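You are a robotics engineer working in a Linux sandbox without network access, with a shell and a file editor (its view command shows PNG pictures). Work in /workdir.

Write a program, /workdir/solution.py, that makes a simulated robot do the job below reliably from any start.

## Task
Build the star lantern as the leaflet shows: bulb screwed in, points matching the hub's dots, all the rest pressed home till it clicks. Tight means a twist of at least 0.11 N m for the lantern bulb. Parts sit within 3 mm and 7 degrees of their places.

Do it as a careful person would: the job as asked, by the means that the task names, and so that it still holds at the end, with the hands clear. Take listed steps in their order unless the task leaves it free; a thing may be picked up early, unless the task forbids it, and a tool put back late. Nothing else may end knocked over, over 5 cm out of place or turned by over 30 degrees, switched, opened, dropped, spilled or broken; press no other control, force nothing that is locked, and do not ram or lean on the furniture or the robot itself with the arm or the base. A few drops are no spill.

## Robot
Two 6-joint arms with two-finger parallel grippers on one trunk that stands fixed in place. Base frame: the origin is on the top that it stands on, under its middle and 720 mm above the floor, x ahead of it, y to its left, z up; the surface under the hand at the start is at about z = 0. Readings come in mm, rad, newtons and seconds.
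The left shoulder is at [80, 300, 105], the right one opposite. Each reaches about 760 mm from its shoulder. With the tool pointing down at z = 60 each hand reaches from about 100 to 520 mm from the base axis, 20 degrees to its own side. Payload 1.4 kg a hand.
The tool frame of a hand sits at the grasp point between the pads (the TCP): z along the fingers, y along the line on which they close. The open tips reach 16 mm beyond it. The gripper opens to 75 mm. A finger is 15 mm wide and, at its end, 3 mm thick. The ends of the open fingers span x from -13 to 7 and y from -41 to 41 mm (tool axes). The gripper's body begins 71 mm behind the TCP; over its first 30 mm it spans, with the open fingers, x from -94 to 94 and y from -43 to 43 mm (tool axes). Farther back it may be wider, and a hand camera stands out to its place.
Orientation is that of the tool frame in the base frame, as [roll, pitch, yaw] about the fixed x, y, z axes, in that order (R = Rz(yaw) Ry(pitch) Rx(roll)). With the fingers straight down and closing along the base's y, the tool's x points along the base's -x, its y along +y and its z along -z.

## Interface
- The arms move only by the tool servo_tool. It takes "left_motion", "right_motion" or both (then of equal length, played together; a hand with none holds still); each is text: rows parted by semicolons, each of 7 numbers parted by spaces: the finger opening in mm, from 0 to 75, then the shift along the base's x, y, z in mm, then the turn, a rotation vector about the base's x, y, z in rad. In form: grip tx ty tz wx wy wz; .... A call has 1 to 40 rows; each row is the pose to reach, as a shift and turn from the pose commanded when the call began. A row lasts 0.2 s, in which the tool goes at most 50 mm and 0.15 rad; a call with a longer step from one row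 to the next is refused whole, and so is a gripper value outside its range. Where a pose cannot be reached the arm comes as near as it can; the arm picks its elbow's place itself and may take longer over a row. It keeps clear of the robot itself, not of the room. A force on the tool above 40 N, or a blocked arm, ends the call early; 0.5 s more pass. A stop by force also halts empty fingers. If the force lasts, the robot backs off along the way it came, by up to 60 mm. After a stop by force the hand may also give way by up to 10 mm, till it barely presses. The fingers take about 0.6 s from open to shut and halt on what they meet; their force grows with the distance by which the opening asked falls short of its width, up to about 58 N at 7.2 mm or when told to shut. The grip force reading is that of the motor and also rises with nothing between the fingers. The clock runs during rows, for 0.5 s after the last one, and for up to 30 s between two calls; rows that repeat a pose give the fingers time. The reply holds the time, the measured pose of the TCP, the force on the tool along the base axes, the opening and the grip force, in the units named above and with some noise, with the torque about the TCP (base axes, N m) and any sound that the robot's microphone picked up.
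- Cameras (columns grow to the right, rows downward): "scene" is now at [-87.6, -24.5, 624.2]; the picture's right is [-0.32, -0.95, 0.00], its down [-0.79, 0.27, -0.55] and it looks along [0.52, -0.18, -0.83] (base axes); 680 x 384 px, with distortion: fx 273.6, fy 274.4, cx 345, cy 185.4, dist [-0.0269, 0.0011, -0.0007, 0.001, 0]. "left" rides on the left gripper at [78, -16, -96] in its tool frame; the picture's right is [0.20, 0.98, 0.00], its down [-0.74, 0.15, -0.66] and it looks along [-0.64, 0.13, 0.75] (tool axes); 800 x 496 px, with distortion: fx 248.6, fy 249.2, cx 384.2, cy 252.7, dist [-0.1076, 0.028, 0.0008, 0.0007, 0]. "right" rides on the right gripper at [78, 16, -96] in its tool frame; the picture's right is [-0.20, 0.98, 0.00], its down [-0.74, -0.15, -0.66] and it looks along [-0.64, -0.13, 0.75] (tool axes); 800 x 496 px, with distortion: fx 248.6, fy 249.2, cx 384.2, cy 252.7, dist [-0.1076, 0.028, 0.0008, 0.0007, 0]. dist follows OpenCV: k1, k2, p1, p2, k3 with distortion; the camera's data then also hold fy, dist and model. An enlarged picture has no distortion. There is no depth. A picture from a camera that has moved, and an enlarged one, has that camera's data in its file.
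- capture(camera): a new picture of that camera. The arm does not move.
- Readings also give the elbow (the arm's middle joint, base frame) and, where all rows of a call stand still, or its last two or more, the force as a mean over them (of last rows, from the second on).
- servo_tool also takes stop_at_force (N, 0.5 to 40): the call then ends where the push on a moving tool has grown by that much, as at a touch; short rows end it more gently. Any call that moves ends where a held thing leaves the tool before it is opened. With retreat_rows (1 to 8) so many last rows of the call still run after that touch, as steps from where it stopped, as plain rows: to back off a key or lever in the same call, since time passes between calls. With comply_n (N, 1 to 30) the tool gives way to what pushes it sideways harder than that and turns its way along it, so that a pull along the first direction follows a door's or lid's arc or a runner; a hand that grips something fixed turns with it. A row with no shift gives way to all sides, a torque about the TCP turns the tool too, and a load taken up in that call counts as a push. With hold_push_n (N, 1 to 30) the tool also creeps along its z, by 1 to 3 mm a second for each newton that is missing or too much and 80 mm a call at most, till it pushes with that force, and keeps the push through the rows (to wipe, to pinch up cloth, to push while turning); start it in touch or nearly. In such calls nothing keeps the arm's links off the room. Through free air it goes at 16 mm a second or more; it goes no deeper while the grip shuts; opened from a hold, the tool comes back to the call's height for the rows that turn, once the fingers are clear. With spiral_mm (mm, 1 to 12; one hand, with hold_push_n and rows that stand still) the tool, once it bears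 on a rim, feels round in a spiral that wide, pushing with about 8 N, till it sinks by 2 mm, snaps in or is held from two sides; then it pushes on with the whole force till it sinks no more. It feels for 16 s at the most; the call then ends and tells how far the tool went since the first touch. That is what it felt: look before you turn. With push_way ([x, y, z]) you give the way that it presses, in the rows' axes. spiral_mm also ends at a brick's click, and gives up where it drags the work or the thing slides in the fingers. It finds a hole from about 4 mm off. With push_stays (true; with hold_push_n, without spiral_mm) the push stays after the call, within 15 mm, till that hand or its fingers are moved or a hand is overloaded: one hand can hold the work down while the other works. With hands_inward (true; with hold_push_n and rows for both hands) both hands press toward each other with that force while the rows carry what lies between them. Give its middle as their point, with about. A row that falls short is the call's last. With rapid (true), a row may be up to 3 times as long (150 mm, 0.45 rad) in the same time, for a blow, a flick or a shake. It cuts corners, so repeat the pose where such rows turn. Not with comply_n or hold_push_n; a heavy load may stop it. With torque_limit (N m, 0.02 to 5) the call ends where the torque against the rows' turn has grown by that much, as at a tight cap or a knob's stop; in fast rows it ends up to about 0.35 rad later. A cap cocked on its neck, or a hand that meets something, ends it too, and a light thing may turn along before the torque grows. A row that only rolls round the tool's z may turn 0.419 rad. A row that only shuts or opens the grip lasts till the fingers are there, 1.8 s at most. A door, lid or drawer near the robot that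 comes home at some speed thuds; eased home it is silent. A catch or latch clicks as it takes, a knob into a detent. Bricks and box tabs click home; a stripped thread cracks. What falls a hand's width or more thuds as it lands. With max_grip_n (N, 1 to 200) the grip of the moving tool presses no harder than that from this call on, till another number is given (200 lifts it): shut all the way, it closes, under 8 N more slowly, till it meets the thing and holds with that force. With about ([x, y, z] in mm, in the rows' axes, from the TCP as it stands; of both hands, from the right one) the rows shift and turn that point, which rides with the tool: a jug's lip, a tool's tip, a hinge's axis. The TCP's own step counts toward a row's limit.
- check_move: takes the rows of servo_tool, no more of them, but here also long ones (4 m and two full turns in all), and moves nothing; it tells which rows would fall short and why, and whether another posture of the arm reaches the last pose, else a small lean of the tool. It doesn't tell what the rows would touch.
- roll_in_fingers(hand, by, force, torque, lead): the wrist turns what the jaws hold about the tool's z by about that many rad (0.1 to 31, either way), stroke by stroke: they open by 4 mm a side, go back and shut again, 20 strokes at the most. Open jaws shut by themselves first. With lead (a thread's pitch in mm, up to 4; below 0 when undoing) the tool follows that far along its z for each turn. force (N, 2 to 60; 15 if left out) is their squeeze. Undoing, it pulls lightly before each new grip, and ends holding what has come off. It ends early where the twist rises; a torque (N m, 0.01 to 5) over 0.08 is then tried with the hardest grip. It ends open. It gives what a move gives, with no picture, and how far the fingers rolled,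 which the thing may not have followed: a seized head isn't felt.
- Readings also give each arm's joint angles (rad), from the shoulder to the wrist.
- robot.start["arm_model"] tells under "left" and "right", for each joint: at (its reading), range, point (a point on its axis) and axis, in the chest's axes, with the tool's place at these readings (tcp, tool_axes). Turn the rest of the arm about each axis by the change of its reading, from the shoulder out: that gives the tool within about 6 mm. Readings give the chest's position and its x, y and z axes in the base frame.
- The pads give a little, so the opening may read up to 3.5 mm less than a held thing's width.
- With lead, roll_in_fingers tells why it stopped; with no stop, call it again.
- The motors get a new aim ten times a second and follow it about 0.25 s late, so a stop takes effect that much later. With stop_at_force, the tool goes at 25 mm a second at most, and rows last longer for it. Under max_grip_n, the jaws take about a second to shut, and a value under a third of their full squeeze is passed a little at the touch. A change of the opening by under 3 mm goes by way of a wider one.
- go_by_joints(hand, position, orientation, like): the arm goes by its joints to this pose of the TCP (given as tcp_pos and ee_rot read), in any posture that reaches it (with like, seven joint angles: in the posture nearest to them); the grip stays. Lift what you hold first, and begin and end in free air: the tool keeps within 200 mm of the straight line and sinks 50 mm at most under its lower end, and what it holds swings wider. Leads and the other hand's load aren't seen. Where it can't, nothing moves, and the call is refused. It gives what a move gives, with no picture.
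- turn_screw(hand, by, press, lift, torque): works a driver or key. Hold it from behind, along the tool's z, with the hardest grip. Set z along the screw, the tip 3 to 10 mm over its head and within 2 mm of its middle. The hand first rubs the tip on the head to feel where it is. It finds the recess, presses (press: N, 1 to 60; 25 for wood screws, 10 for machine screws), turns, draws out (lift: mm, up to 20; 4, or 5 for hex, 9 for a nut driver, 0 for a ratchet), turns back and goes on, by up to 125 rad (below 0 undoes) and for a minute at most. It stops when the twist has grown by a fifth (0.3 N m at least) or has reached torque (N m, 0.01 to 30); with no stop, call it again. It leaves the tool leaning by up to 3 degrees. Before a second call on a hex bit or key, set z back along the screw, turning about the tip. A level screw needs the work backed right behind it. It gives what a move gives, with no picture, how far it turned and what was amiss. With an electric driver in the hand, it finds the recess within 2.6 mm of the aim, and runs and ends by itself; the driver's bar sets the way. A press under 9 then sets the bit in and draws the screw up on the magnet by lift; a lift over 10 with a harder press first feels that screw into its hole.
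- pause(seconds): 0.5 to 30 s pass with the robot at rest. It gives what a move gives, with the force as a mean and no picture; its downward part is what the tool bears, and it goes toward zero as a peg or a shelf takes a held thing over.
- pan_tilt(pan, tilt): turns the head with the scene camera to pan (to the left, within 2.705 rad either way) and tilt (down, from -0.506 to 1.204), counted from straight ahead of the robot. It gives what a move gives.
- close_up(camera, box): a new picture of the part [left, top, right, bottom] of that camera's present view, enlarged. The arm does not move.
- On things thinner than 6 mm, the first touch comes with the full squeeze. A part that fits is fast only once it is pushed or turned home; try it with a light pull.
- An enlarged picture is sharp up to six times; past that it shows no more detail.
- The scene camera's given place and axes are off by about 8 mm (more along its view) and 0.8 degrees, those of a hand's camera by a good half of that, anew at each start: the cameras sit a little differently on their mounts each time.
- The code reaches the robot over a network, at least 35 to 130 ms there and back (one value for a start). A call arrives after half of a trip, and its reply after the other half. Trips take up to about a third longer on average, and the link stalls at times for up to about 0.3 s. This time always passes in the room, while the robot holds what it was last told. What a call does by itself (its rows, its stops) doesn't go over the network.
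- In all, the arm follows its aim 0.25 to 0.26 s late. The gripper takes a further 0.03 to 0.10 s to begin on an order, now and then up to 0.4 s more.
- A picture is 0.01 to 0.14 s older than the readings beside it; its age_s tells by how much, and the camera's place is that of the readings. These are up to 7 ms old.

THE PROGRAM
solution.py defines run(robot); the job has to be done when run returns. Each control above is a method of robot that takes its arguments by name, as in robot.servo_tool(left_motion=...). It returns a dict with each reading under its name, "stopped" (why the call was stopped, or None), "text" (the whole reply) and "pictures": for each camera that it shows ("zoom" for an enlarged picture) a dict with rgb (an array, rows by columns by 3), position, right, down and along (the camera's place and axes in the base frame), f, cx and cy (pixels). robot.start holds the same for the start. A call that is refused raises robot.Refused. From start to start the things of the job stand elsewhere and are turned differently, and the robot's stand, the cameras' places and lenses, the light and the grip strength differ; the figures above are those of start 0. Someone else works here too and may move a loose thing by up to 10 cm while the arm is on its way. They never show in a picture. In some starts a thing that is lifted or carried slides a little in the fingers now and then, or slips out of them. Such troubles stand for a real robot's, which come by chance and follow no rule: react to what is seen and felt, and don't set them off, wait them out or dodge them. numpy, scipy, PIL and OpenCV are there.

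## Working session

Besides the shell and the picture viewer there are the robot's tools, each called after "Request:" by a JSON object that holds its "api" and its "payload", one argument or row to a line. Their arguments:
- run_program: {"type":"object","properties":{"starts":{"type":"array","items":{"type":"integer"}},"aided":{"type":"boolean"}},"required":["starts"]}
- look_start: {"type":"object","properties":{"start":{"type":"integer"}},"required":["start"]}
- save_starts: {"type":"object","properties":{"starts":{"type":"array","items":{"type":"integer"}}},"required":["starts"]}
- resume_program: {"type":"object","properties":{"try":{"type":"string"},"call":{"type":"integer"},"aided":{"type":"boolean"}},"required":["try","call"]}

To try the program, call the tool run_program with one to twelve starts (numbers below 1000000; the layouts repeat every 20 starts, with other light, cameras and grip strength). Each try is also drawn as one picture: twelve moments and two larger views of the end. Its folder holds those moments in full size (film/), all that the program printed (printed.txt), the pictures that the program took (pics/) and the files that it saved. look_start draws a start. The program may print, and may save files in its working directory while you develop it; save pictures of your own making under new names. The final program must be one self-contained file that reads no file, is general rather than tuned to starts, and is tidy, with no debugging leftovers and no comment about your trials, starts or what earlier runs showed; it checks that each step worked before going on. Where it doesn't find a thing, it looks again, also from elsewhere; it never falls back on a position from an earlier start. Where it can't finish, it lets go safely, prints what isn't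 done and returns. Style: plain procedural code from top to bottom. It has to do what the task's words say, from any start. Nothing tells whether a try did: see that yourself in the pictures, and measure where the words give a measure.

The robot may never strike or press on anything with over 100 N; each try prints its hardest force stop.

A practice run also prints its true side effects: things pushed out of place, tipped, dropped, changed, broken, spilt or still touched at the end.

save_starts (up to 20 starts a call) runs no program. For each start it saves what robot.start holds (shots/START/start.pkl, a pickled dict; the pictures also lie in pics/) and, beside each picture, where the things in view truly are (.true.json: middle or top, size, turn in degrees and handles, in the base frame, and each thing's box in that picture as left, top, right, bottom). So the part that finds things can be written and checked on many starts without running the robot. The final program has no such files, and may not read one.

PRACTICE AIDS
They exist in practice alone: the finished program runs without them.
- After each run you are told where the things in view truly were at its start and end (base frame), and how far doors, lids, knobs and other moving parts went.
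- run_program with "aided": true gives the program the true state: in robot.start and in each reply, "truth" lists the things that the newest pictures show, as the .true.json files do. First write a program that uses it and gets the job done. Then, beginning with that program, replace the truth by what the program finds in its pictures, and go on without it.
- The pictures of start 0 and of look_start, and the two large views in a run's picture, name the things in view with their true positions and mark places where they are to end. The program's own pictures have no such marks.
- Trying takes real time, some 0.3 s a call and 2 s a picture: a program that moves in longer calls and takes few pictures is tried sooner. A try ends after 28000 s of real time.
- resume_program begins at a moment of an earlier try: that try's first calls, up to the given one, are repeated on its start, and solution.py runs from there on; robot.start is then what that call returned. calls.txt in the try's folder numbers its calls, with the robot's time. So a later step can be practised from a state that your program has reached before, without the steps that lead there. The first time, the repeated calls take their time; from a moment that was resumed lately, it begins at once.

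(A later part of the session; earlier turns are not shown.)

```bash
cd /workdir/dev; cat e_find.py
```

```text
from d_arm import *
# ---------------------------------------------------------------- finding things

KEY_COLOUR = {"hub": WHITE, "dome": WHITE, "ring": GOLD, "red point": RED, "green point": GREEN, "yellow point": GOLD,
              "tassel": PINK, "loop": GOLD, "battery": BLUE, "bulb": WHITE}
BLOB_SIZE = {"hub": 36, "dome": 26, "ring": 32, "red point": 17, "green point": 17, "yellow point": 17, "tassel": 9,
             "loop": 8, "battery": 5, "bulb": 7}
WAYS = {kind: ways_to_lie(kind) for kind in MESH}


def middle_of(kind, pose):
    return apply(pose, MIDDLE[kind])


def ground_at(job, place, margin=0):
    local = apply(inv(hub_pose(job["cal"])), place)
    return BOARD_TOP * (((abs(local[..., 0] - 2) < 160 + margin) & (abs(local[..., 1]) < 380 + margin)) | (not job["hub_found"]))


def height_over_ground(job, kind, pose):
    """How high a part seems to float. Near the board's edge it gets the benefit of the doubt."""
    points = apply(pose, MESH[kind]["points"])
    least, most = [(points[:, 2] - ground_at(job, points, margin)).min() - on_stand(job, kind, middle_of(kind, pose)) for margin in (5, -5)]
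    return float(np.clip(0, least, most))


def settled(job, part):
    """A loose part's pose without the few mm by which the camera saw it above or under the ground."""
    return shift(z=-np.clip(height_over_ground(job, part["kind"], part["pose"]), -10, 5)) @ part["pose"]


def unspun(kind, old, pose):
    """A new pose of a part, without the turn about its own axis that a fit may have given a round one."""
    pose = pose.copy()
    if kind in ROUND and angle(old[:3, 2], pose[:3, 2]) < 45:
        pose[:3, :3] = frame(turn=turn_between(old[:3, 2], pose[:3, 2]))[:3, :3] @ old[:3, :3]
    return pose


def on_stand(job, kind, place):
    return 16.0 * (kind == "loop" and norm(apply(inv(hub_pose(job["cal"])), place)[:2] - [-107, -330]) < 30)


def placed_meshes(job, but=None):
    """Meshes and poses (base frame) of the hub and of the known parts that no hand holds."""
    things = [(MESH[part["kind"]], pose_of(job, part)) for part in job["parts"] if part is not but and part["state"] != "held"]
    return things + [(HUB, hub_pose(job["cal"]))] * job["hub_found"]


def pose_of(job, part):
    """A loose part's pose is kept in the base frame, a held one's in the tool's and a mounted one's in the hub's."""
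    if part["state"] == "held":
        return tool(job, part["hand"]) @ part["pose"]
    return hub_pose(job["cal"]) @ part["pose"] if part["state"] == "mounted" else part["pose"]


def robot_cover(job, view):
    """What hides things in a view: a hand camera's own fingers, or the arms in the head's picture."""
    if view["camera"] != "scene":
        return [(finger_mesh(gap(job, view["camera"])), tool(job, view["camera"]))]
    links = []
    for hand in HANDS:
        T = read_pose(job["reading"], hand)
        chain = [shoulder(hand) * [1, 1, 0], shoulder(hand), np.array(job["reading"][hand + "_elbow"]), apply(T, -WRIST_TO_TOOL),
                 apply(T, [-44, 0, -60])]
        links += [(lathe([(0, -20), (32, -10), (32, norm(b - a) + 10), (0, norm(b - a) + 20)], DARK, n=8), frame(a, turn_between(UP, b - a)))
                  for a, b in zip(chain, chain[1:])]
    return links


def refit(view, mesh, pose, mm, degrees, covers=(), reaches=(14, 7, 4), axes=np.eye(4), about=(0, 0, 0), prior=None):
    """Fits a mesh, beginning at a pose (base frame). mm and degrees tell how far its point `about` may be off that pose,
    or off the prior, along the axes."""
    to_camera = inv(view["pose"])
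    prior = pose if prior is None else prior
    R = axes[:3, :3].T @ prior[:3, :3]
    A = np.block([[R, R @ np.cross(np.eye(3), about).T], [np.zeros((3, 3)), R]])
    T, quality, known = fit_pose(view, mesh, to_camera @ pose, A.T @ spread(mm, degrees) @ A, reaches,
                                 [(other, to_camera @ U) for other, U in covers], to_camera @ prior)
    dbg_fit(view, mesh, T, covers, quality)
    return view["pose"] @ T, quality, known


def match(view, kind, poses, reach, covers=(), level=True):
    """Slides the part's coloured outline, in each of the poses, over the picture by up to reach mm.
    Gives scores and poses, the best first. With level the poses keep their height, else their distance."""
    local = apply(inv(view["pose"]), middle_of(kind, poses[0]))
    if local[2] < 20:
        return []
    step, half = RADIUS[kind] / 26, 34
    pad = math.ceil(reach / step)
    aim = frame(turn=turn_between([0, 0, 1], local))
    f = norm(local) / step
    small, wide = [dict(f=f, centre=np.full(2, n - 0.5), size=np.full(2, 2 * n)) for n in (half, half + pad)]
    grid = np.arange(2 * (half + pad)) - (half + pad - 0.5)
    path = pixels(view, apply(aim, np.stack([*np.meshgrid(grid, grid), np.full((len(grid),) * 2, f)], -1))).astype(np.float32)
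    to_camera = inv(view["pose"] @ aim)
    seen = ((path >= 0) & (path < view["size"])).all(-1)
    for other, U in covers:
        seen &= paint(wide, other, to_camera @ U, 1) == 0
    mesh = MESH[kind]
    if "point" in kind:
        mesh = dict(mesh, colour=np.full(len(mesh["colour"]), KEY_COLOUR[kind]))
    maps = {colour: np.where(seen, read_at(view["maps"][colour], path), np.float32(0.3))
            for colour in np.unique(mesh["colour"]) if colour not in (DARK, METAL)}
    results = []
    for pose in poses:
        labels = paint(small, mesh, to_camera @ pose, 1)
        rim = (cv2.dilate(labels, np.ones((7, 7), np.uint8)) > 0) & (labels == 0)
        areas = {colour: max(1, np.count_nonzero(labels == colour)) for colour in maps}
        total = sum(area ** 0.7 for area in areas.values())
        score = sum(cv2.matchTemplate(maps[colour], ((labels == colour) / area - rim / max(1, rim.sum())).astype(np.float32),
                                      cv2.TM_CCORR) * area ** 0.7 / total for colour, area in areas.items())
        row, column = np.unravel_index(score.argmax(), score.shape)
        middle, eye = middle_of(kind, pose), view["pose"][:3, 3]
        ray = apply(inv(to_camera), apply(to_camera, middle) + np.array([column - pad, row - pad, 0]) * step) - eye
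        if level and ray[2] < -1:
            ray *= (middle[2] - eye[2]) / ray[2]
        results.append((float(score.max()), shift(*(eye + ray - middle)) @ pose))
    return sorted(results, key=lambda result: -result[0])


def laid_at(job, kind, place):
    """For each attitude, the poses in which a part may lie at a place."""
    base = shift(place[0], place[1], ground_at(job, place) + on_stand(job, kind, place))
    return [[base @ way for way in ways] for ways in WAYS[kind]]


def fit_resting(job, view, kind, pose, covers, reaches=(14, 7, 4), lateral=8.0):
    """Fits a part that rests on the table or the board, and settles it there along the line of sight."""
    upright = kind in ("bulb", "battery", "tassel") and abs(pose[2, 0 if kind == "tassel" else 2]) > 0.9
    degrees = (1.5, 1.5, 20) if upright or kind == "hub" else (8, 8, 20)
    axes = np.eye(4)
    if kind == "tassel" and not upright:
        axes, degrees = spin("z", yaw_of(pose)), (25, 5, 20)
    pose, quality, known = refit(view, EDGES[kind], pose, (lateral, lateral, 2.5), degrees, covers, reaches, axes, MIDDLE[kind])
    ray = middle_of(kind, pose) - view["pose"][:3, 3]
    drop = np.clip(height_over_ground(job, kind, pose), -30, 30)
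    if view["camera"] != "scene":
        drop *= 0.5 * math.exp(-(drop / 8) ** 2)
    return shift(*ray * drop / max(-ray[2], 0.3 * norm(ray))) @ pose, quality, known


def recognise(job, view, kind, place, reach, but=None):
    """Looks for a part that lies anyhow within reach of a place. Gives how sure that is, and the pose."""
    covers = robot_cover(job, view)
    expected = [[but["pose"]]] if but and norm(middle_of(kind, but["pose"]) - place) < 1 else []
    groups = [match(view, kind, poses, reach, covers) for poses in laid_at(job, kind, place)]
    if not all(groups):
        return 0.0, None
    top, found = max((group[0] for group in groups), key=lambda guess: guess[0])
    found = middle_of(kind, found)
    if abs(ground_at(job, found) - ground_at(job, place)) > 1:
        groups += [match(view, kind, poses, 15, covers) for poses in laid_at(job, kind, found)]
    pixel = view["f"] / norm(np.asarray(place) - view["pose"][:3, 3])
    reaches = [int(np.clip(pixel * RADIUS[kind] * share, least, 30)) for share, least in ((0.2, 6), (0.1, 5), (0.03, 4))]
    near = [(mesh, U) for mesh, U in placed_meshes(job, but) if 25 < norm(U[:3, 3] - place) < 120]
    best = 0.0, None
    if kind == "battery":  # its colour alone doesn't tell which way it points
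        groups.append([(score, pose @ shift(z=20) @ spin("x", 180)) for score, pose in groups[-1]])
    for group in [match(view, kind, poses, reach, covers) for poses in expected] + groups:
        for score, pose in group[:4 if kind == "hub" else 2]:
            if score > max(0.3, top - 0.2, group[0][0] - 0.1) and norm(middle_of(kind, pose) - found) < 25:
                pose, quality, _ = fit_resting(job, view, kind, pose, covers + near, reaches)
                score = max([0.0] + [score for score, _ in match(view, kind, [pose], 1, covers)])
                sure = math.sqrt(quality * score) - 0.04 * (kind in ROUND and pose[2, 2] < 0.5)
                dbg_note("   guess", kind, "score %.2f quality %.2f sure %.2f" % (score, quality, sure), middle_of(kind, pose).round(1), pose[2, :3].round(2))
                if sure > best[0]:
                    best = sure, pose
    return best


def likely_places(job, view, kind, but=None):
    """Where the picture has unexplained patches of the part's colour and size."""
    spacing = max(2.0, BLOB_SIZE[kind] / 4)
    xs, ys = np.meshgrid(np.arange(-40, 780, spacing), np.arange(-800, 800, spacing), indexing="ij")
    grid = np.stack([xs, ys, np.full(xs.shape, 6 + MIDDLE[kind][2])], -1)
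    local = apply(inv(view["pose"]), grid)
    taken = np.zeros(view["size"][::-1], np.uint8)
    for mesh, U in placed_meshes(job, but) + robot_cover(job, view) + [(LEAFLET_SHEET, hub_pose(job["cal"]))] * job["hub_found"]:
        paint(view, mesh, inv(view["pose"]) @ U, 1, taken)
    colour = view["maps"][KEY_COLOUR[kind]] * (cv2.dilate(taken, np.ones((5, 5), np.uint8)) == 0)
    path = pixels(view, local)
    inside = ((path >= 0) & (path < view["size"])).all(-1) & (local[..., 2] > 20)
    top = read_at(colour, path) * inside
    near, far = [cv2.GaussianBlur(top, (0, 0), k * BLOB_SIZE[kind] / spacing) for k in (0.7, 1.6)]
    strength = near - far
    peaks = (strength >= cv2.dilate(strength, np.ones((7, 7)))) & (strength > 0.12)
    return [place for place in grid[peaks][np.argsort(-strength[peaks])] if open_ground(job, place)][:8]


def open_ground(job, place):
    """Whether a part can lie at this place."""
    x, y, _ = apply(inv(hub_pose(job["cal"])), place)
    taken = x > FAR_WALL or abs(y) > SIDE_WALL or any(x0 + 8 < x and y0 + 8 < y < y1 - 8 for x0, y0, y1 in (LEAFLET, SHIRT))
    return not (job["hub_found"] and taken) and 55 < min(math.dist(place[:2], shoulder(hand)[:2]) for hand in HANDS) < 700


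def missing(job, kind):
    return sum(step == kind for step, _ in STEPS) - sum(part["kind"] == kind for part in job["parts"])


def doubles(job, kind, place, but=None):
    """The known parts of a kind that lie so near a place that a part seen there is taken to be one of them."""
    return [part for part in job["parts"] if part is not but and part["kind"] == kind and part["state"] != "held" and
            norm(middle_of(kind, pose_of(job, part)) - place) < np.clip(0.8 * RADIUS[kind], 22, 35)]


def find_in(job, view, kind, but=None):
    """Parts of a kind in a view that are not known yet, each checked in an enlarged picture."""
    guesses = [match(view, kind, sum(laid_at(job, kind, place), [])[::3 if kind == "tassel" else 1], 0.5 * RADIUS[kind] + 5,
                     robot_cover(job, view)) for place in likely_places(job, view, kind, but)]
    for score, pose in sorted((guess[0] for guess in guesses if guess), key=lambda guess: -guess[0])[:4]:
        place = middle_of(kind, pose)
        mirage = any(sort == kind and norm(other - place) < 15 for sort, other in job["mirages"])
        if score < 0.4 or doubles(job, kind, place, but) or (mirage and norm(place - view["pose"][:3, 3]) > 300):
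            continue
        close = look(job, view["camera"], place, RADIUS[kind] + 15)
        sure, pose = recognise(job, close, kind, place, 12, but) if close else (0, None)
        if sure > 0.5 and open_ground(job, middle_of(kind, pose)) and not doubles(job, kind, middle_of(kind, pose), but):
            yield pose


def take_stock(job, view):
    for kind in KEY_COLOUR:
        if view and missing(job, kind) > 0:
            for pose in find_in(job, view, kind):
                job["parts"].append(dict(kind=kind, pose=pose, state="loose"))
                if not missing(job, kind):
                    break
```

```bash
cd /workdir/dev; cat g_skills.py
```

```text
from f_plan import *
# ---------------------------------------------------------------- going places

def held_part(job, hand):
    return next((part for part in job["parts"] if part["state"] == "held" and part["hand"] == hand), None)


def miss(job, hand, T):
    """How far the fingertips are from where T wants them, a turn counting as it would at 40 mm."""
    now = tool(job, hand)
    return norm(apply(now, [0, 0, 12]) - apply(T, [0, 0, 12])) + 40 * norm(turn_of(T @ inv(now)))


def move_to(job, hand, T, grip=None, tolerance=2.0, tries=1, mm=25.0):
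    """Goes straight to T, and makes up for what is missing so many times."""
    path = line_to(job, hand, T)
    if path is None or not glide(job, hand, path, grip, mm):
        return False
    for _ in range(tries):
        if not tolerance < miss(job, hand, T) < 12 or not glide(job, hand, path[-1:]):
            break
    dbg_note("moved, off by", (tool(job, hand)[:3, 3] - T[:3, 3]).round(1), np.degrees(turn_of(tool(job, hand) @ inv(T))).round(1))
    return miss(job, hand, T) < 8


def rise(job, hand, height, grip=None):
    path = line_to(job, hand, raised(job, hand, tool(job, hand), height))
    return path is not None and glide(job, hand, path, grip, 20.0)


def way_out(T):
    """Upward, as far as that lies along the pads of a tool at T."""
    return unit(UP - T[2, 1] * T[:3, 1])


def draw_back(job, hand, height=45):
    """Takes the open fingers off a part."""
    T = tool(job, hand)
    path = line_to(job, hand, shift(*14 * way_out(T)) @ T) if abs(T[2, 1]) > 0.15 else None
    if path is not None:
        glide(job, hand, path, mm=10.0, ease=False)
    rise(job, hand, height - (tool(job, hand) - T)[2, 3])


def travel(job, hand, goal, grip=None):
    """Takes the hand, with what it holds, by a free way to the goal (joint angles)."""
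    part = held_part(job, hand)
    load = apply(part["pose"], MESH[part["kind"]]["points"]) if part else np.zeros((0, 3))
    path = None if goal is None or joint_room(goal) < 0 else route(job, hand, goal, height_map(job, hand), load)
    if path is None or not glide(job, hand, path, grip):
        dbg_note("no way", hand, goal, path is None)
        return False
    if np.abs(joints(job, hand) - goal).max() > 0.025:
        dbg_note("late", (joints(job, hand) - goal).round(3))
        glide(job, hand, [goal])
    return np.abs(joints(job, hand) - goal).max() < 0.06


def park(job, hand):
    goal = job[hand]["parking"]
    return np.abs(joints(job, hand) - goal).max() < 0.08 or travel(job, hand, goal)


def call_on(job, hand):
    """Gets the other hand out of this one's way."""
    return park(job, HANDS[hand == "left"])


# ---------------------------------------------------------------- calibrating and searching

def star_mesh(job):
    return join(HUB, *(moved(MESH[part["kind"]], part["pose"]) for part in job["parts"] if part["state"] == "mounted"))


def find_hub(job):
    for place in ((330, -130), (330, 130), (330, -330), (330, 330), (200, 0), (480, 0)):
        for pose in find_in(job, scene_view(job, (*place, 0), 640), "hub"):
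            view = look(job, "scene", pose[:3, 3], 80)
            fits = [fit_resting(job, view, "hub", pose @ spin("z", 72 * k), ()) for k in range(5)]
            pose, _, known = max(fits, key=lambda fit: fit[1])
            job["cal"][HUB_PLACE] = *pose[:2, 3], math.radians(yaw_of(pose))
            job["hub_found"] = True
            pose, _, known = refit(view, HUB, pose, 15, 1)
            learn_from_hub(job, view, inv(view["pose"]) @ pose, known)
            return True
    return False


def sight_fingers(job, hand):
    """Learns how the hand's camera sits, from where it sees the fingers."""
    mesh, half = finger_mesh(gap(job, hand)), gap(job, hand) / 2
    view = look(job, hand, apply(tool(job, hand), [[x, y, z] for x, z in ((0, 16), (7, -30)) for y in (-half, half)]), 18)
    to_camera = inv(view["pose"]) @ tool(job, hand)
    guesses = [frame(np.array(offset)) @ to_camera for offset in [(0, 0, 0)] + [(x, y, 0) for x in (-4, 4) for y in (-4, 4)]]
    stiff = spread(8, 0.8)
    seen, quality, known = max((fit_pose(view, mesh, T, stiff, (30, 16, 8, 4), prior=to_camera) for T in guesses), key=lambda fit: fit[1])
    dbg_fit(view, mesh, seen, (), quality)
    if quality > 0.3:
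        learn(job, view, lambda cal: inv(camera_pose(view, cal)) @ true_tool(hand, view["joints"], cal), seen, known, False)
    dbg_note("fingers", hand, "%.2f" % quality, job["cal"][SEAT[hand]][:3].round(1), np.degrees(job["cal"][SEAT[hand]][3:]).round(2))
    return quality > 0.3


def sight_hub(job, hand):
    """Learns the arm's errors from where its camera sees the hub."""
    H = hub_pose(job["cal"])
    view = look(job, hand, H[:3, 3], 95)
    covers = robot_cover(job, view) if view else []
    for _, pose in match(view, "hub", [H], 50, covers, level=False) if view else ():
        pose, quality, known = refit(view, HUB, pose, 10, 4, covers, (24, 14, 7, 4))
        dbg_note("hub", hand, "%.2f" % quality, (pose[:3, 3] - H[:3, 3]).round(1), np.degrees(turn_of(pose @ inv(H))).round(1))
        if quality > 0.45:
            learn_from_hub(job, view, inv(view["pose"]) @ pose, known)
            return True
    return False


def viewpoint(job, hand, place, bearing, lean, back):
    """Joint angles from which the hand's camera sees a place from behind the fingers. bearing counts from the way in
    which the place lies from the shoulder; the hand stays back by so much, or by more if it can't reach."""
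    heights = height_map(job, hand)
    way = place[:2] - shoulder(hand)[:2]
    heading = math.degrees(math.atan2(way[1], way[0]))
    for short in range(0, 300, 20):
        T = (shift(place[0], place[1], 115) @ spin("z", heading) @ shift(-short) @ spin("y", -lean) @ spin("z", bearing) @
             shift(-back) @ DOWN)
        q = true_joints(hand, T, job["cal"])
        points = apply(T, gripper_points(hand, 75, 75, 25))
        if joint_room(q) > 0.08 and clearance(heights, points) > 15 and off_upper_arm(hand, q, points) > 40:
            return q
    return None


def calibrate(job, hand):
    call_on(job, hand)
    sights = 0
    for k, (bearing, lean, back) in enumerate(((0, 20, 40), (60, 10, 20), (-60, 10, 20), (0, 0, 150), (-25, 30, 0), (25, 5, 80))):
        if sights < 4 and travel(job, hand, viewpoint(job, hand, hub_pose(job["cal"])[:3, 3], bearing, lean, back), 70):
            if k < 2 or not job[hand]["seen"]:
                job[hand]["seen"] |= sight_fingers(job, hand)
            sights += sight_hub(job, hand)
    return sights >= 2 and job[hand]["seen"]


def all_found(job, kinds):
    return not any(missing(job, kind) > 0 for kind in kinds)


def look_round(job, kinds, places):
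    for x, y in places:
        if not all_found(job, kinds):
            take_stock(job, scene_view(job, apply(hub_pose(job["cal"]), [x, y, 0]), 620))


def search(job, kinds):
    """Looks over the table, with the head and then with the hands, till no part of these kinds is missing."""
    H = hub_pose(job["cal"])
    for hand in HANDS:
        park(job, hand)
    look_round(job, kinds, ((90, -170), (90, 230), (-170, -170), (-170, 230), (0, -430), (0, 470), (-250, -450), (280, 330)))
    for back, bearing in ((130, 0), (40, 45), (40, -45)):
        for x, y in ((0, -350), (-100, -500), (120, -480), (-280, -480), (-200, -250), (110, -170), (0, 400), (-200, 350), (200, 300), (-200, 0)):
            place = apply(H, [x, y, 0])
            hand = min(HANDS, key=lambda arm: norm(place - shoulder(arm)))
            if not all_found(job, kinds) and call_on(job, hand) and travel(job, hand, viewpoint(job, hand, place, bearing, 10, back)):
                take_stock(job, look(job, hand, place, 170))
    return all_found(job, kinds)


# ---------------------------------------------------------------- taking a part and putting it down

SQUEEZE = 30


def forget(job, part):
    job["parts"] = [other for other in job["parts"] if other is not part]
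    return False


def sight_loose(job, hand, part):
    """Finds a loose part anew with a hand's camera. One that is not near its place any more is forgotten."""
    kind, old = part["kind"], part["pose"]
    place = middle_of(kind, old)
    view = look(job, hand, place, RADIUS[kind] + 22)
    sure, pose = recognise(job, view, kind, place, 20, part) if view else (0, None)
    if sure < 0.43:
        view = look(job, hand, place, RADIUS[kind] + 130)
        pose = next(find_in(job, view, kind, part), None) if view else None
    if pose is None:
        job["mirages"].append((kind, place))
        return forget(job, part)
    part["pose"] = unspun(kind, old, pose)
    for other in doubles(job, kind, middle_of(kind, pose), part):
        if other["state"] == "loose":
            forget(job, other)
    return True


def take(job, part, grasp):
    """Grips a loose part and lifts it. Gives False if it isn't in the hand; what was seen of it is then noted."""
    hand, kind = grasp["hand"], part["kind"]
    above = raised(job, hand, shift(*(way_out(grasp["goal"]) - UP) * 20) @ grasp["goal"], 55)
    if not (call_on(job, hand) and travel(job, hand, true_joints(hand, above, job["cal"]), grasp["opening"])):
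        job["failures"].append((hand, grasp["goal"]))
        return False
    if not sight_loose(job, hand, part):
        return False
    (cost,), (goal,) = reach_costs(job, hand, np.array([settled(job, part) @ grasp["tool"]]), np.array([grasp["width"]]))
    more, opening = room_cost(job, hand, goal, grasp, height_map(job, hand, part)) if cost < math.inf else (0, None)
    change = norm(turn_of(goal @ inv(grasp["goal"])))
    dbg_note("seen from above", kind, (goal - grasp["goal"])[:3, 3].round(1), np.degrees(turn_of(goal @ inv(grasp["goal"]))).round(1), cost, more)
    if cost + more > grasp["cost"] + 5 or change > 0.35 or norm((goal - grasp["goal"])[:3, 3]) > 25:
        job["failures"].append((hand, grasp["goal"]))
        return False
    hold = inv(settled(job, part)) @ goal
    out = way_out(goal)
    top = ((apply(settled(job, part), MESH[kind]["points"]) - apply(goal, [0, 0, 16])) @ out).max()
    for k, height in enumerate((np.clip(top + 4, 12, 24), 0, 0, 0)):
        if not move_to(job, hand, shift(*height * out) @ part["pose"] @ hold, opening, tries=2):
            break
        view = look(job, hand, middle_of(kind, part["pose"]), RADIUS[kind] + 8)
        fits = [fit_resting(job, view, kind, shift(*step * view["pose"][:3, 1]) @ part["pose"], robot_cover(job, view), (20, 10, 5), 3.0)
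                for step in (0, -2.5, 2.5) if view]
        pose, quality, _ = max(fits, key=lambda fit: fit[1] + 0.03 * (fit is fits[0]), default=(None, 0, 0))
        if quality < (0.5 if kind == "battery" else 0.3):
            break
        part["pose"] = unspun(kind, part["pose"], pose)
        off = apply(inv(tool(job, hand)) @ shift(*height * out) @ part["pose"] @ hold, grasp["centre"]) - grasp["centre"]
        dbg_note("approach", round(height), "quality %.2f" % quality, "off", off.round(1))
        if height == 0 and (np.abs(off) < np.array([1.8, 2.4, 1.1]) + 0.6 * k).all():
            return grip(job, hand, part, grasp)
    job["failures"].append((hand, grasp["goal"]))
    draw_back(job, hand)
    return False


def push(job, part):
    """Pushes a point to where it can be gripped better, and tells whether that was tried."""
    way = plan_push(job, part)
    if way is None:
        return False
    hand, pusher, way = way
    start = settled(job, part) @ pusher
    job["failures"].append((hand, start))
    there = call_on(job, hand) and travel(job, hand, true_joints(hand, raised(job, hand, start, 55), job["cal"]), 40)
    if there and sight_loose(job, hand, part) and norm((settled(job, part) @ pusher - start)[:3, 3]) < 12:
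        start = settled(job, part) @ pusher
        set_grip(job, hand, 0, max_grip_n=12)
        if move_to(job, hand, shift(z=22) @ start) and move_to(job, hand, start, mm=10.0):
            move_to(job, hand, shift(*way) @ start, tries=0, mm=4.0)
            move_to(job, hand, shift(*way - 8 * unit(way)) @ start, tries=0)
            part["pose"] = shift(*way * 0.6) @ part["pose"]
        rise(job, hand, 70)
        set_grip(job, hand, 60)
        sight_loose(job, hand, part)
    return True


def grip(job, hand, part, grasp):
    kind, origin = part["kind"], tool(job, hand)
    seen = inv(origin) @ part["pose"]
    opening = job[hand]["grip"]
    set_grip(job, hand, 0, max_grip_n=SQUEEZE)
    dbg_note("gripped", kind, gap(job, hand), job["reading"][hand + "_grasp_force"])
    if not -3.5 < gap(job, hand) - grasp["width"] < 1.8:
        set_grip(job, hand, opening)
        job["failures"].append((hand, grasp["goal"]))
        draw_back(job, hand)
        return False
    centre = apply(grasp["hold"], grasp["centre"])
    at = apply(seen, centre)
    if grasp["axis"] is None:
        turn = turn_between(seen[:3, :3] @ grasp["hold"][:3, 1], [0, 1, 0])
    else:
        axis = seen[:3, :3] @ grasp["axis"]
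        turn = turn_between(axis, axis * [1, 0, 1])
    part.update(state="held", hand=hand, pose=shift(y=-at[1]) @ turned(seen, turn, at), centre=centre, width=gap(job, hand),
                origin=origin, opening=opening)
    rise(job, hand, 45)
    return check_hold(job, part, first=True)


def still_held(job, part):
    """Whether the fingers still have the part; if not, they open and it is forgotten."""
    if gap(job, part["hand"]) > part["width"] - 3.5:
        return True
    dbg_note("LOST", part["kind"], gap(job, part["hand"]))
    set_grip(job, part["hand"], part["opening"])
    return forget(job, part)


def centred(view, T, part, pose, share):
    """A held part's pose, moved along the line of sight by a share of the way to where it is midway between the pads."""
    at = apply(pose, part["centre"])
    ray = unit(at - view["pose"][:3, 3])
    way = np.clip(-apply(inv(T), at)[1] / (ray @ T[:3, 1]), -7, 7)
    return shift(*ray * way * share * (0.3 if part["kind"] == "tassel" else 1)) @ pose


def sight_held(job, view, part, covers=(), first=False):
    """Finds how the part sits in the fingers. After the first time it is taken to stay so, unless it has plainly slid
    down between the pads or swung about them."""
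    kind, T = part["kind"], tool(job, part["hand"])
    mesh = EDGES[kind]
    pose = old = T @ part["pose"]
    at = apply(old, part["centre"])
    covers = robot_cover(job, view) + list(covers)
    ray = unit(at - view["pose"][:3, 3])
    if first:
        for share in (0.8, 0.5):
            pose, quality, _ = refit(view, mesh, pose, (1.5, 0.6, 1.2), (1.2, 4, 1.2), covers, (20, 10, 5), T, part["centre"], old)
            pose = centred(view, T, part, pose, share)
    else:
        quality = refit(view, mesh, old, 0.15, 0.2, covers, (4,), T, part["centre"])[1]
    if first or quality < 0.8 * part["quality"]:
        axes = turned(T, turn_between(T[:3, 2], -way_out(T)), at)
        guesses = [turned(old, T[:3, 1] * a, at) for a in np.radians([0, -8, 8, -16, 16, -28, 28])]
        kept, least = pose, quality + (0.03 if first else 0.1)
        nudged = [shift(*step * view["pose"][:3, 1]) @ turned(old, T[:3, 1] * a, at) for step, a in ((0, 0), (-2, 0), (2, 0), (1.5, 0.1), (-1.5, -0.1))]
        for guess in nudged + [guess for _, guess in match(view, kind, guesses, 15, covers, level=False)[:4]]:
            prior = shift(*(at - apply(guess, part["centre"]))) @ guess
            slid, better, _ = refit(view, mesh, guess, (1, 0.5, 4), (1.2, 6, 1.2), covers, (24, 12, 6, 4), axes, part["centre"], prior)
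            plain = np.linalg.norm(np.cross(apply(slid, mesh["points"]) - apply(kept, mesh["points"]), ray), axis=1).max() > 1.3
            if plain and better > least:
                pose, quality, least = centred(view, T, part, slid, 0.6), better, better
    change = inv(T) @ pose @ inv(part["pose"])
    dbg_note("held", kind, "%.2f" % quality, (apply(change, apply(inv(T), at)) - apply(inv(T), at)).round(1), np.degrees(turn_of(change)).round(1))
    part.update(pose=inv(T) @ unspun(kind, old, pose), quality=quality if first else part["quality"])


def check_hold(job, part, first=False):
    if not still_held(job, part):
        return False
    sight_held(job, look(job, part["hand"], apply(pose_of(job, part), MESH[part["kind"]]["points"]), 10), part, first=first)
    return True


def carry(job, part, T, height):
    """Takes the held part to where the tool is so high above T."""
    hand = part["hand"]
    arrived = travel(job, hand, true_joints(hand, raised(job, hand, T, height), job["cal"]))
    if not arrived and still_held(job, part):
        arrived = travel(job, hand, true_joints(hand, raised(job, hand, T, height), job["cal"]))
    return still_held(job, part) and arrived


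def relax(job, hand):
    """Stops pushing."""
    bear_on(job, hand, [(tool(job, hand), 0 * UP, 3)], UP)


def let_go(job, part, opening):
    hand = part["hand"]
    relax(job, hand)
    part.update(state="loose", pose=pose_of(job, part))
    set_grip(job, hand, opening)
    draw_back(job, hand)


def set_down(job, part, T, opening):
    """Lowers the held part from above the tool's pose T till it bears on the ground, and lets go."""
    hand = part["hand"]
    move_to(job, hand, shift(z=5) @ T)
    bear_on(job, hand, [(T, 0 * UP, 3), (shift(z=-2) @ T, -1.2 * UP, 5)], apply(part["pose"], part["centre"]))
    let_go(job, part, opening)
    sight_loose(job, hand, part)


def put_down(job, part, put, goal):
    """Sets the held part down so that it rests at the goal."""
    if carry(job, part, goal @ inv(part["pose"]), 40) and check_hold(job, part):
        T = goal @ inv(part["pose"])
        set_down(job, part, T if joint_room(true_joints(part["hand"], T, job["cal"])) > 0.02 else put["goal"], put["opening"])


def put_back(job, part):
    """Sets the held part down where it was taken; failing that, right under the hand."""
    if carry(job, part, part["origin"], 40):
        set_down(job, part, part["origin"], part["opening"])
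    elif any(other is part for other in job["parts"]):
        points = apply(pose_of(job, part), MESH[part["kind"]]["points"])
        set_down(job, part, shift(z=-max(0.0, clearance(height_map(job, part["hand"]), points))) @ tool(job, part["hand"]), part["opening"])
```

```bash
cd /workdir/dev; cat f_plan.py
```

```text
from e_find import *
# ---------------------------------------------------------------- grasps

def finger_back(z):
    return np.interp(z, [-71, -58, -40, -12, 16], [-88, -75, -51, -26.5, -5])


def fan(kind, centre, width, depth, floor, pitches, steepest, axes=np.eye(4), leans=(), cost=0.0, slack=8, aside=0.0, axis=None):
    """Grasps that close on one pair of faces, or across a round axis, pitched about the closing line. The tips pass the
    centre by depth. Those pitched by steepest at most may mount the part, and keep above floor. Grasps with the same
    key hold the part alike; the part follows a lean, and the shift aside, as the pads close. They open by slack a side."""
    grasps = []
    for side in (0,) if kind in ROUND else (0, 180):
        for pitch in pitches:
            hold = shift(*centre) @ axes @ spin("z", side) @ spin("y", pitch) @ DOWN @ shift(-1, 0, depth - 16)
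            final = abs(pitch) <= steepest
            if final:
                hold = shift(z=max(0.0, floor - apply(hold, [[-5, 0, 16], [7, 0, 16]])[:, 2].min())) @ hold
            x, y, z = apply(inv(hold), MESH[kind]["points"]).T
            if ((abs(y) - width / 2 > 1.5) & (abs(y) - width / 2 < slack + 6) & (z < 15.7) & (x < 8) & (x > finger_back(z))).any():
                continue
            for turn in range(0, 360, 15) if kind in ROUND else [0]:
                for lean in (0, *leans, *(-lean for lean in leans)):
                    pose = spin("z", turn) @ hold
                    grasps.append(dict(key=(width, round(math.degrees(turn_of(axes).sum())), side, pitch), hold=pose, width=width,
                                       final=final, lean=lean, slack=slack, axis=UP if kind in ROUND else axis,
                                       tool=shift(aside) @ turned(pose, axes[:3, 0] * math.radians(lean), centre),
                                       centre=apply(inv(pose), centre), cost=cost + (lean / 8) ** 2))
    return grasps


def eye_grasps(kind, pitches, cost):
    """Grasps on the square eye with one finger over its stem. Their pitch rolls the part about its length."""
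    return [grasp for pitch in pitches
            for grasp in fan(kind, (0, 0, 5), 13.7, 0.7 - abs(pitch) / 28, 0, [pitch], 36, spin("z", 90), cost=cost, slack=5, aside=-2)]


def skirt_grasps():
    """Grasps round the tassel's skirt, which serve to move and to roll it."""
    return [grasp for roll in range(-165, 181, 15)
            for grasp in fan("tassel", (48, 0, -4.3), 22.4, 3.5, 0, (0, -25, 25, -50, 50), -1, spin("x", roll), axis=np.eye(3)[0])]


def point_grasps(kind):
    """Grasps across the broad end; the steepest ones, which fetch a point from afar, hold it by its front corners."""
    return (fan(kind, (5.5, 0, 10), 54, 4.5, 5.5, (0, -12, 12, -24, 24, -33, 33, -40, 40), 25, leans=(6, 12)) +
            fan(kind, (11.5, 0, 11), 54, 4.5, 0, (-38, -43, -46), -1, leans=(6, 12), cost=2))


GRASPS = {kind: point_grasps(kind) for kind in ("red point", "yellow point", "green point")}
GRASPS["bulb"] = fan("bulb", (0, 0, 21), 18, 5, 14, (0, -15, 15, -30, 30, -50, 50, -90, 90, -70, 70), 50)
GRASPS["battery"] = fan("battery", (0, 0, 22), 12, 4, 16, (0, -15, 15, -30, 30, -50, 50, -90, 90, -70, 70), 50)
GRASPS["ring"] = fan("ring", (0, 0, 13), 71.2, 6, 6, (0, -15, 15, -30, 30), 30)
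GRASPS["dome"] = fan("dome", (0, 0, 51.5), 17.4, 4.5, 47, (0, -15, 15, -30, 30), 30)
GRASPS["loop"] = (fan("loop", (0, 0, 6.5), 13.7, 2.5, 3.8, (0, -15, 15, -30, 30), 30, leans=(8,)) +
                  eye_grasps("loop", (0, -15, 15, -30, 30), 12))
GRASPS["tassel"] = (fan("tassel", (0, 0, 6.5), 13.7, 2.5, 3.4, range(-36, 37, 12), 36, leans=(8, 16)) +
                    eye_grasps("tassel", range(-54, 55, 9), 4) + skirt_grasps())
TOOLS = {kind: np.array([grasp["tool"] for grasp in grasps]) for kind, grasps in GRASPS.items()}

# Pushes with shut fingers, for a point that lies where it can't be gripped: the face (x into it), the length of the push,
# and how the point is likely to move. Those near the tip swing it round its broad end.
PUSHES = [(face, length, shift(*face[:3, 0] * length)) for length in (40, 80)
          for face in (shift(-17.5, 0, 6), shift(73.7, 0, 7) @ spin("z", 180), *(shift(33, -20 * s, 7) @ spin("z", 110 * s) for s in (-1, 1)))]
PUSHES += [(shift(58, -11 * s, 7) @ spin("z", 122 * s), 45, shift(8, 3 * s) @ spin("z", 40 * s) @ shift(-8)) for s in (-1, 1)]
PUSHERS = np.array([shift(-14) @ spin("z", yaw) @ spin("y", pitch) @ spin("x", lean) @ DOWN @ shift(-1, 0, -16)
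                    for yaw in range(0, 360, 30) for pitch in (0, -20, 20, -33, 33, -42, 42) for lean in (0, -15, 15, -30, 30)])

# ---------------------------------------------------------------- room to move

CELL, CORNER, TALL = 2.0, np.array([-400.0, -1000.0]), 2000.0
FOLDED = np.array([0.0, -0.25, 1.75, 1.35, math.pi / 2, 0.0])
GIRTH = np.array([[58 * math.cos(a), 58 * math.sin(a), 0] for a in np.arange(8) * math.pi / 4] + [[0, 0, -58]])
LANTERN = join(*(moved(MESH[kind], seat) for kind, seat in STEPS))


@functools.lru_cache(maxsize=None)
def gripper_points(hand, width, opening, margin):
    """Points on the gripper, grown by a margin, and in the space that its fingers sweep between two openings."""
    def span(a, b, step):
        return np.linspace(a, b, 2 + int((b - a) / step))

    points = []
    for z in (16, 11, 5, -3, -12, -22, -33, -45, -58):
        more = margin + 0.04 * (16 - z)
        thick = np.interp(z, [-58, -40, -12, 16], [27, 16.9, 6.3, 2.2])
        points += [(x, s * y, z) for x in span(finger_back(z) - more, 7 + more, 9) for s in (-1, 1)
                   for y in span(width / 2 + 1, opening / 2 + thick + more, 9)]
    more = margin + 1
    side = max(43, opening / 2 + 27) + more
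    points += [(x, y, z) for x in span(-94 - more, 10 + more, 15) for y in span(-side, side, 15) for z in (-71 + more, -105)]
    points += [(x, y, -57 + more) for x in span(-96 - more, -76, 10) for y in span(-side, side, 10)]
    points += [(x, 16 * MIRROR[hand] + y, z) for x, z in ((35, -90), (62, -100), (78, -93), (94 + more, -82 + more), (112 + more, -100), (80, -135))
               for y in (-25 - more, 0, 25 + more)]
    points += [(-44 + 45 * math.cos(a), 45 * math.sin(a), z) for a in np.arange(8) * math.pi / 4 for z in (-130, -200)]
    return np.array(points)


def arm_points(hand, q):
    """Points round the elbow, the forearm and the wrist."""
    bends = np.array([q[1], q[1] + q[2] - ELBOW_BEND, q[1] + q[2] + q[3]])
    links = np.array([UPPER_ARM, FOREARM, WRIST_LINK])
    elbow, forearm_end, wrist = np.c_[20 + np.cumsum(links * np.sin(bends)), np.zeros(3), np.cumsum(links * np.cos(bends))]
    chain = np.array([elbow, (elbow + forearm_end) / 2, forearm_end, wrist])
    return apply(shift(*shoulder(hand)) @ spin("z", math.degrees(q[0])), (chain[:, None] + GIRTH).reshape(-1, 3))


def height_map(job, hand, but=None, more=()):
    """The height of whatever a hand has to keep above, cell by cell."""
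    H = hub_pose(job["cal"])
    patches = []
    for mesh, U in placed_meshes(job, but) + [(BOARD, H), *more]:
        corners = apply(U, mesh["points"])[mesh["quads"]]
        patches += zip(corners[:, :, 2].max(1), corners)

    def block(x0, x1, y0, y1, top, T=H):
        patches.append((top, apply(T, [[x0, y0, 0], [x1, y0, 0], [x1, y1, 0], [x0, y1, 0]])))

    def column(T, r, top):
        patches.append((top, apply(T, [[r * math.cos(a), r * math.sin(a), 0] for a in np.arange(12) * math.pi / 6])))

    for k in range(20):
        block(LEAFLET[0] + 4.8 * k, FAR_WALL, *LEAFLET[1:], 13.3 * (k + 1))
    for inset, top in ((0, 25), (25, 50), (50, 75)):
        block(SHIRT[0] + inset, FAR_WALL, SHIRT[1] + inset / 2, SHIRT[2] - inset / 2, top)
    block(FAR_WALL, 1500, -1500, 1500, TALL)
    block(-1500, 1500, -1500, -SIDE_WALL, TALL)
    block(-1500, 1500, SIDE_WALL + 100, 1500, TALL)
    column(shift(5), 66, 40)
    column(shift(-5), 50, TALL)
    for arm in HANDS:
        at = shift(*shoulder(arm))
        block(-36, 36, -101, 101, 6, at)
        column(at, 45, 150)
        if arm != hand and "parking" in job[arm]:
            block(-110, 300, -85, 85, TALL, at @ spin("z", math.degrees(job[arm]["parking"][0])))
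    heights = np.zeros((1000, 700), np.float32)
    for top, corners in sorted(patches, key=lambda patch: patch[0]):
        cv2.fillConvexPoly(heights, np.round((corners[:, :2] - CORNER) / CELL * 8).astype(np.int32), float(top), shift=3)
    return heights


def clearance(heights, points):
    column, row = np.clip(np.round((points[:, :2] - CORNER) / CELL).astype(int), 0, [699, 999]).T
    return float((points[:, 2] - heights[row, column]).min())


def off_upper_arm(hand, q, points):
    """The least distance of points from the arm's own upper link."""
    out = np.array([math.cos(q[0]), math.sin(q[0]), 0])
    along = out * math.sin(q[1]) + [0, 0, math.cos(q[1])]
    relative = points - shoulder(hand) - 20 * out
    return float(np.linalg.norm(relative - np.clip(relative @ along, 0, UPPER_ARM)[:, None] * along, axis=1).min())


def reach_costs(job, hand, poses, widths):
    """How awkward it is for an arm to bring its fingers to each pose, round things of these widths (without end where
    it can't), and the poses, raised a little where the tips would touch the ground."""
    lean = np.degrees(np.arccos(np.clip(-poses[:, 2, 2], -1, 1)))
    tips = np.stack([poses[:, :3] @ [x, 0, 16, 1] + s * (widths[:, None] / 2 + 5) * poses[:, :3, 1] for x in (-5, 7) for s in (-1, 1)])
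    lift = np.maximum(0.0, 1.5 - (tips[..., 2] - ground_at(job, tips)).min(0))
    poses = poses.copy()
    poses[:, 2, 3] += lift
    room = np.minimum(*(joint_room(true_joints(hand, shift(z=z) @ poses, job["cal"])) + z / 1000 for z in (0, 30)))
    costs = 4 * np.maximum(0.0, 1 - room / 0.3) + 4 * np.maximum(0.0, 1 - room / 0.12) + 0.5 * lift ** 2 + lean / 30 + (lean / 30) ** 2
    off_base = np.linalg.norm(poses[:, :3] @ [-30, 0, -63, 1] - shoulder(hand) + 42 * np.array([1, 0, 1]), axis=1) - 177
    costs += 10 * np.maximum(0.0, 1 - off_base / 25) ** 2
    for arm, U in job["failures"]:
        costs += 5 * (arm == hand) * (np.linalg.norm((U - poses)[:, :3] * [40, 40, 40, 1], axis=(1, 2)) < 25)
    return np.where((lean < 75) & (lift < 4) & (room > 0.05) & (off_base > -8), costs, np.inf), poses


def room_cost(job, hand, T, grasp, heights):
    """What it costs that the gripper is hemmed in at T, and how wide it may open there."""
    q = true_joints(hand, T, job["cal"])
    if clearance(heights, arm_points(hand, q)) > 0:
        for cost, slack, margin in ((0, 8, 5), (1.5, 5, 2.5), (4, 3, 1)):
            opening = min(75.0, grasp["width"] + 2 * min(slack, grasp["slack"]))
            points = apply(T, gripper_points(hand, grasp["width"], opening, margin))
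            if clearance(heights, points) > 0 and off_upper_arm(hand, q, points) > 36:
                return cost, opening
    return math.inf, None


def best_grasps(job, kind, pose, maps, mounting=False):
    """For each hand and way to hold the part at this pose: the cheapest grasp."""
    table = {}
    grasps = GRASPS[kind]
    own = np.array([math.inf if mounting and (grasp["lean"] or not grasp["final"]) else grasp["cost"] for grasp in grasps])
    for hand in HANDS:
        costs, goals = reach_costs(job, hand, pose @ TOOLS[kind], np.array([grasp["width"] for grasp in grasps]))
        costs += own
        for i in np.argsort(costs)[:np.isfinite(costs).sum()]:
            key = hand, grasps[i]["key"]
            best = table[key]["cost"] if key in table else math.inf
            if costs[i] < best:
                more, opening = room_cost(job, hand, goals[i], grasps[i], maps[hand])
                if costs[i] + more < best:
                    table[key] = dict(grasps[i], hand=hand, cost=costs[i] + more, goal=goals[i], opening=opening, part=pose)
    return table


def resting_places(job, part):
    """Poses on free, flat spots beside the lantern where a part may be put down to be taken anew."""
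    kind = part["kind"]
    heights = np.minimum(*(height_map(job, hand, part, [(LANTERN, hub_pose(job["cal"]))]) for hand in HANDS))
    free = []
    reach = int((min(RADIUS[kind], 45) + 18) / CELL)
    for x in range(170, 540, 20):
        for y in range(-500, 501, 20):
            column, row = ((np.array([x, y]) - CORNER) / CELL).astype(int)
            patch = heights[row - reach:row + reach, column - reach:column + reach]
            if np.ptp(patch) < 1 and patch.max() < 10 and math.dist((x, abs(y)), shoulder("left")[:2]) > 180:
                free.append((x, y, float(patch.max())))
    spots = []
    for wish in ((300, 0), (200, 0), (400, 0), (300, -130), (300, 130), (380, -300), (380, 300), (480, -150), (480, 150), (330, -480)):
        left = [spot for spot in free if all(math.dist(spot, other) > 50 for other in spots)]
        spots += [min(left, key=lambda spot: math.dist(spot[:2], wish))] if left else []
    attitudes = [] if kind == "bulb" else [np.eye(4)]
    if kind in ("bulb", "battery") and part["pose"][2, 2] < 0.5:
        attitudes.append(spin("y", 90))
    if kind == "tassel":
        roll = math.degrees(math.atan2(part["pose"][2, 1], part["pose"][2, 2]))
        attitudes = [spin("y", -5) @ spin("x", math.copysign(step, roll)) for step in (0, 14, 63, 125) if step < abs(roll) + 10]
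    poses = [shift(*spot) @ spin("z", yaw) @ resting(kind, attitude) for spot in spots for attitude in attitudes
             for yaw in ([0] if kind in ROUND and attitude[2, 2] > 0.5 else range(0, 360, 30))]
    return [pose for pose in poses if norm((pose - part["pose"])[:3, 3]) > 30 or norm(turn_of(pose @ inv(part["pose"]))) > 0.45]


def plan(job, part, seat, aside=False):
    """The next grasp on a loose part, and where to take the part: to its seat or, if no one grasp serves for both or it
    is only to be put aside, to a resting place on the way. None if there is no way."""
    kind = part["kind"]
    maps = {hand: height_map(job, hand, part) for hand in HANDS}
    picks = best_grasps(job, kind, settled(job, part), maps)
    direct = {key: (put["cost"], put, True) for key, put in best_grasps(job, kind, hub_pose(job["cal"]) @ seat, maps, True).items()}
    by_rest = {}

    def cheapest(table, *onwards):
        return min(((table[key]["cost"] + onward[key][0], key, onward[key]) for onward in onwards for key in table if key in onward),
                   default=(math.inf, None, None), key=lambda way: way[0])

    if picks and (aside or cheapest(picks, direct)[0] > 8):
        tables = [best_grasps(job, kind, pose, maps) for pose in resting_places(job, part)]
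        for table in tables * 3:
            rest = min(cheapest(table, direct, by_rest)[0], 100 if aside else math.inf) + 5
            for key, put in table.items():
                if not put["lean"] and put["cost"] + rest < by_rest.get(key, [math.inf])[0]:
                    by_rest[key] = put["cost"] + rest, put, False
    cost, key, onward = cheapest(picks, by_rest, {} if aside else direct)
    return key and dict(cost=cost, part=part, pick=picks[key], put=onward[1], mounts=onward[2])


def plan_push(job, part):
    """The push after which a point is easiest to grip: the hand, the tool's first pose in the point's frame and its way.
    None if no push is worth it."""
    kind, pose = part["kind"], settled(job, part)
    maps = {hand: height_map(job, hand, part) for hand in HANDS}
    shut = dict(width=0, slack=0)

    def grip_cost(pose):
        return min((grasp["cost"] for grasp in best_grasps(job, kind, pose, maps).values()), default=math.inf)

    def highest_under(pose):
        points = apply(pose, MESH[kind]["points"] * [1.1, 1.1, 1]) * [1, 1, 0]
        return min(-clearance(heights, points) for heights in maps.values())

    least, best = grip_cost(pose) - 8, None
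    for face, length, motion in PUSHES if least > 5 else ():
        way = unit((pose @ face)[:3, 0] * [1, 1, 0]) * (length + 14)
        stages = [pose @ frame(motion[:3, 3] * k, turn_of(motion) * k) for k in (0.25, 0.5, 0.75, 1)]
        if max(map(highest_under, stages)) > min(highest_under(pose), BOARD_TOP) + 2:
            continue
        then = grip_cost(settled(job, dict(part, pose=stages[-1]))) + length / 40
        for hand in HANDS if then < least else ():
            tools = [shift(*way * k) @ pose @ face @ PUSHERS for k in (0, 0.33, 0.67, 1)]
            costs = np.max([reach_costs(job, hand, poses, np.zeros(len(PUSHERS)))[0] for poses in tools], 0)
            costs += then + 4 * (1 - np.abs(PUSHERS[:, 0, 1]))
            rooms = [height_map(job, hand)] + [maps[hand]] * 3
            for i in np.argsort(costs)[:(costs < least).sum()]:
                cost = costs[i] + max(room_cost(job, hand, poses[i], shut, heights)[0] for poses, heights in zip(tools, rooms))
                if cost < least:
                    least, best = cost, (hand, face @ PUSHERS[i], way)
    dbg_note("PUSH", kind, round(least, 1), best and (best[0], best[1][:3, 3].round(), best[1][2, :3].round(2), best[2].round()))
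    return best


def in_the_way(job, part, kind, seat):
    """Whether a loose part lies so near a seat that it would hinder the work there or be shut in."""
    footprint = np.ones((500, 500), np.uint8)
    for corners in apply(seat, MESH[kind]["points"])[MESH[kind]["quads"]]:
        cv2.fillConvexPoly(footprint, np.round(corners[:, :2] + 250).astype(np.int32), 0)
    points = apply(inv(hub_pose(job["cal"])) @ part["pose"], MESH[part["kind"]]["points"])
    column, row = np.clip(np.round(points[:, :2] + 250).astype(int), 0, 499).T
    return cv2.distanceTransform(footprint, cv2.DIST_L2, 3)[row, column].min() < 10


def raised(job, hand, T, height):
    """T lifted by as much of the height as the arm can reach."""
    for lift in np.linspace(height, 0, 8):
        if joint_room(true_joints(hand, shift(z=lift) @ T, job["cal"])) > 0.03:
            break
    return shift(z=lift) @ T


def route(job, hand, goal, heights, load=np.zeros((0, 3))):
    """Joint angles along a free way to the goal (joint angles): straight, or higher up, or by the folded posture."""
    cal, start = job["cal"], joints(job, hand)
    opening = 5.0 * math.ceil(max(gap(job, hand), job[hand]["grip"]) / 5)

    def above(q, height):
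        T = true_tool(hand, q, cal)
        top = raised(job, hand, T, max(0.0, height - T[2, 3]))[2, 3] - T[2, 3]
        return [q] + [true_joints(hand, shift(z=z) @ T, cal) for z in np.linspace(0, top, 5)[1:] if top > 1]

    def off_trunk(q):
        return np.r_[MIRROR[hand] * min(MIRROR[hand] * q[0], 0.8), q[1:]]

    def worst(path, margin):
        points = np.vstack([gripper_points(hand, opening, opening, margin), load])
        fine = np.vstack([np.linspace(a, b, 2 + int(np.abs(b - a).max() / 0.05)) for a, b in zip(path, path[1:])])
        return min(clearance(heights, np.vstack([apply(true_tool(hand, q, cal), points), arm_points(hand, q)])) for q in fine)

    for margin, least in ((10, -1), (1, min(0.0, worst([start, start], 1)) - 1)):
        ways = []
        for height, detour in ((0, 0), (90, 0), (115, 0), (145, 0), (115, 1), (145, 1), (115, 2), (145, 2), (180, 0), (180, 2)):
            up, down = above(start, height), above(goal, height)[::-1]
            a, b = off_trunk(up[-1]), off_trunk(down[0])
            between = [[], [a, b], [a, np.r_[a[0], FOLDED[1:5], a[5]], np.r_[b[0], FOLDED[1:5], b[5]], b]][detour]
            ways.append((worst([up[-1], *between, down[0]], margin) + 0.1 * detour, up[1:] + between + down))
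            if ways[-1][0] > 12:
                break
        room, path = max(ways, key=lambda way: way[0])
        if room > least:
            return path
    return None


def choose_parking(job, hand):
    """The folded posture, swung as far outward as the room allows."""
    heights = height_map(job, hand)
    for swing in np.arange(1.2, -0.5, -0.1):
        q = FOLDED + [-MIRROR[hand] * swing, 0, 0, 0, 0, 0]
        if clearance(heights, apply(tool_at(hand, q), gripper_points(hand, 75, 75, 40))) > 0:
            break
    return q
```

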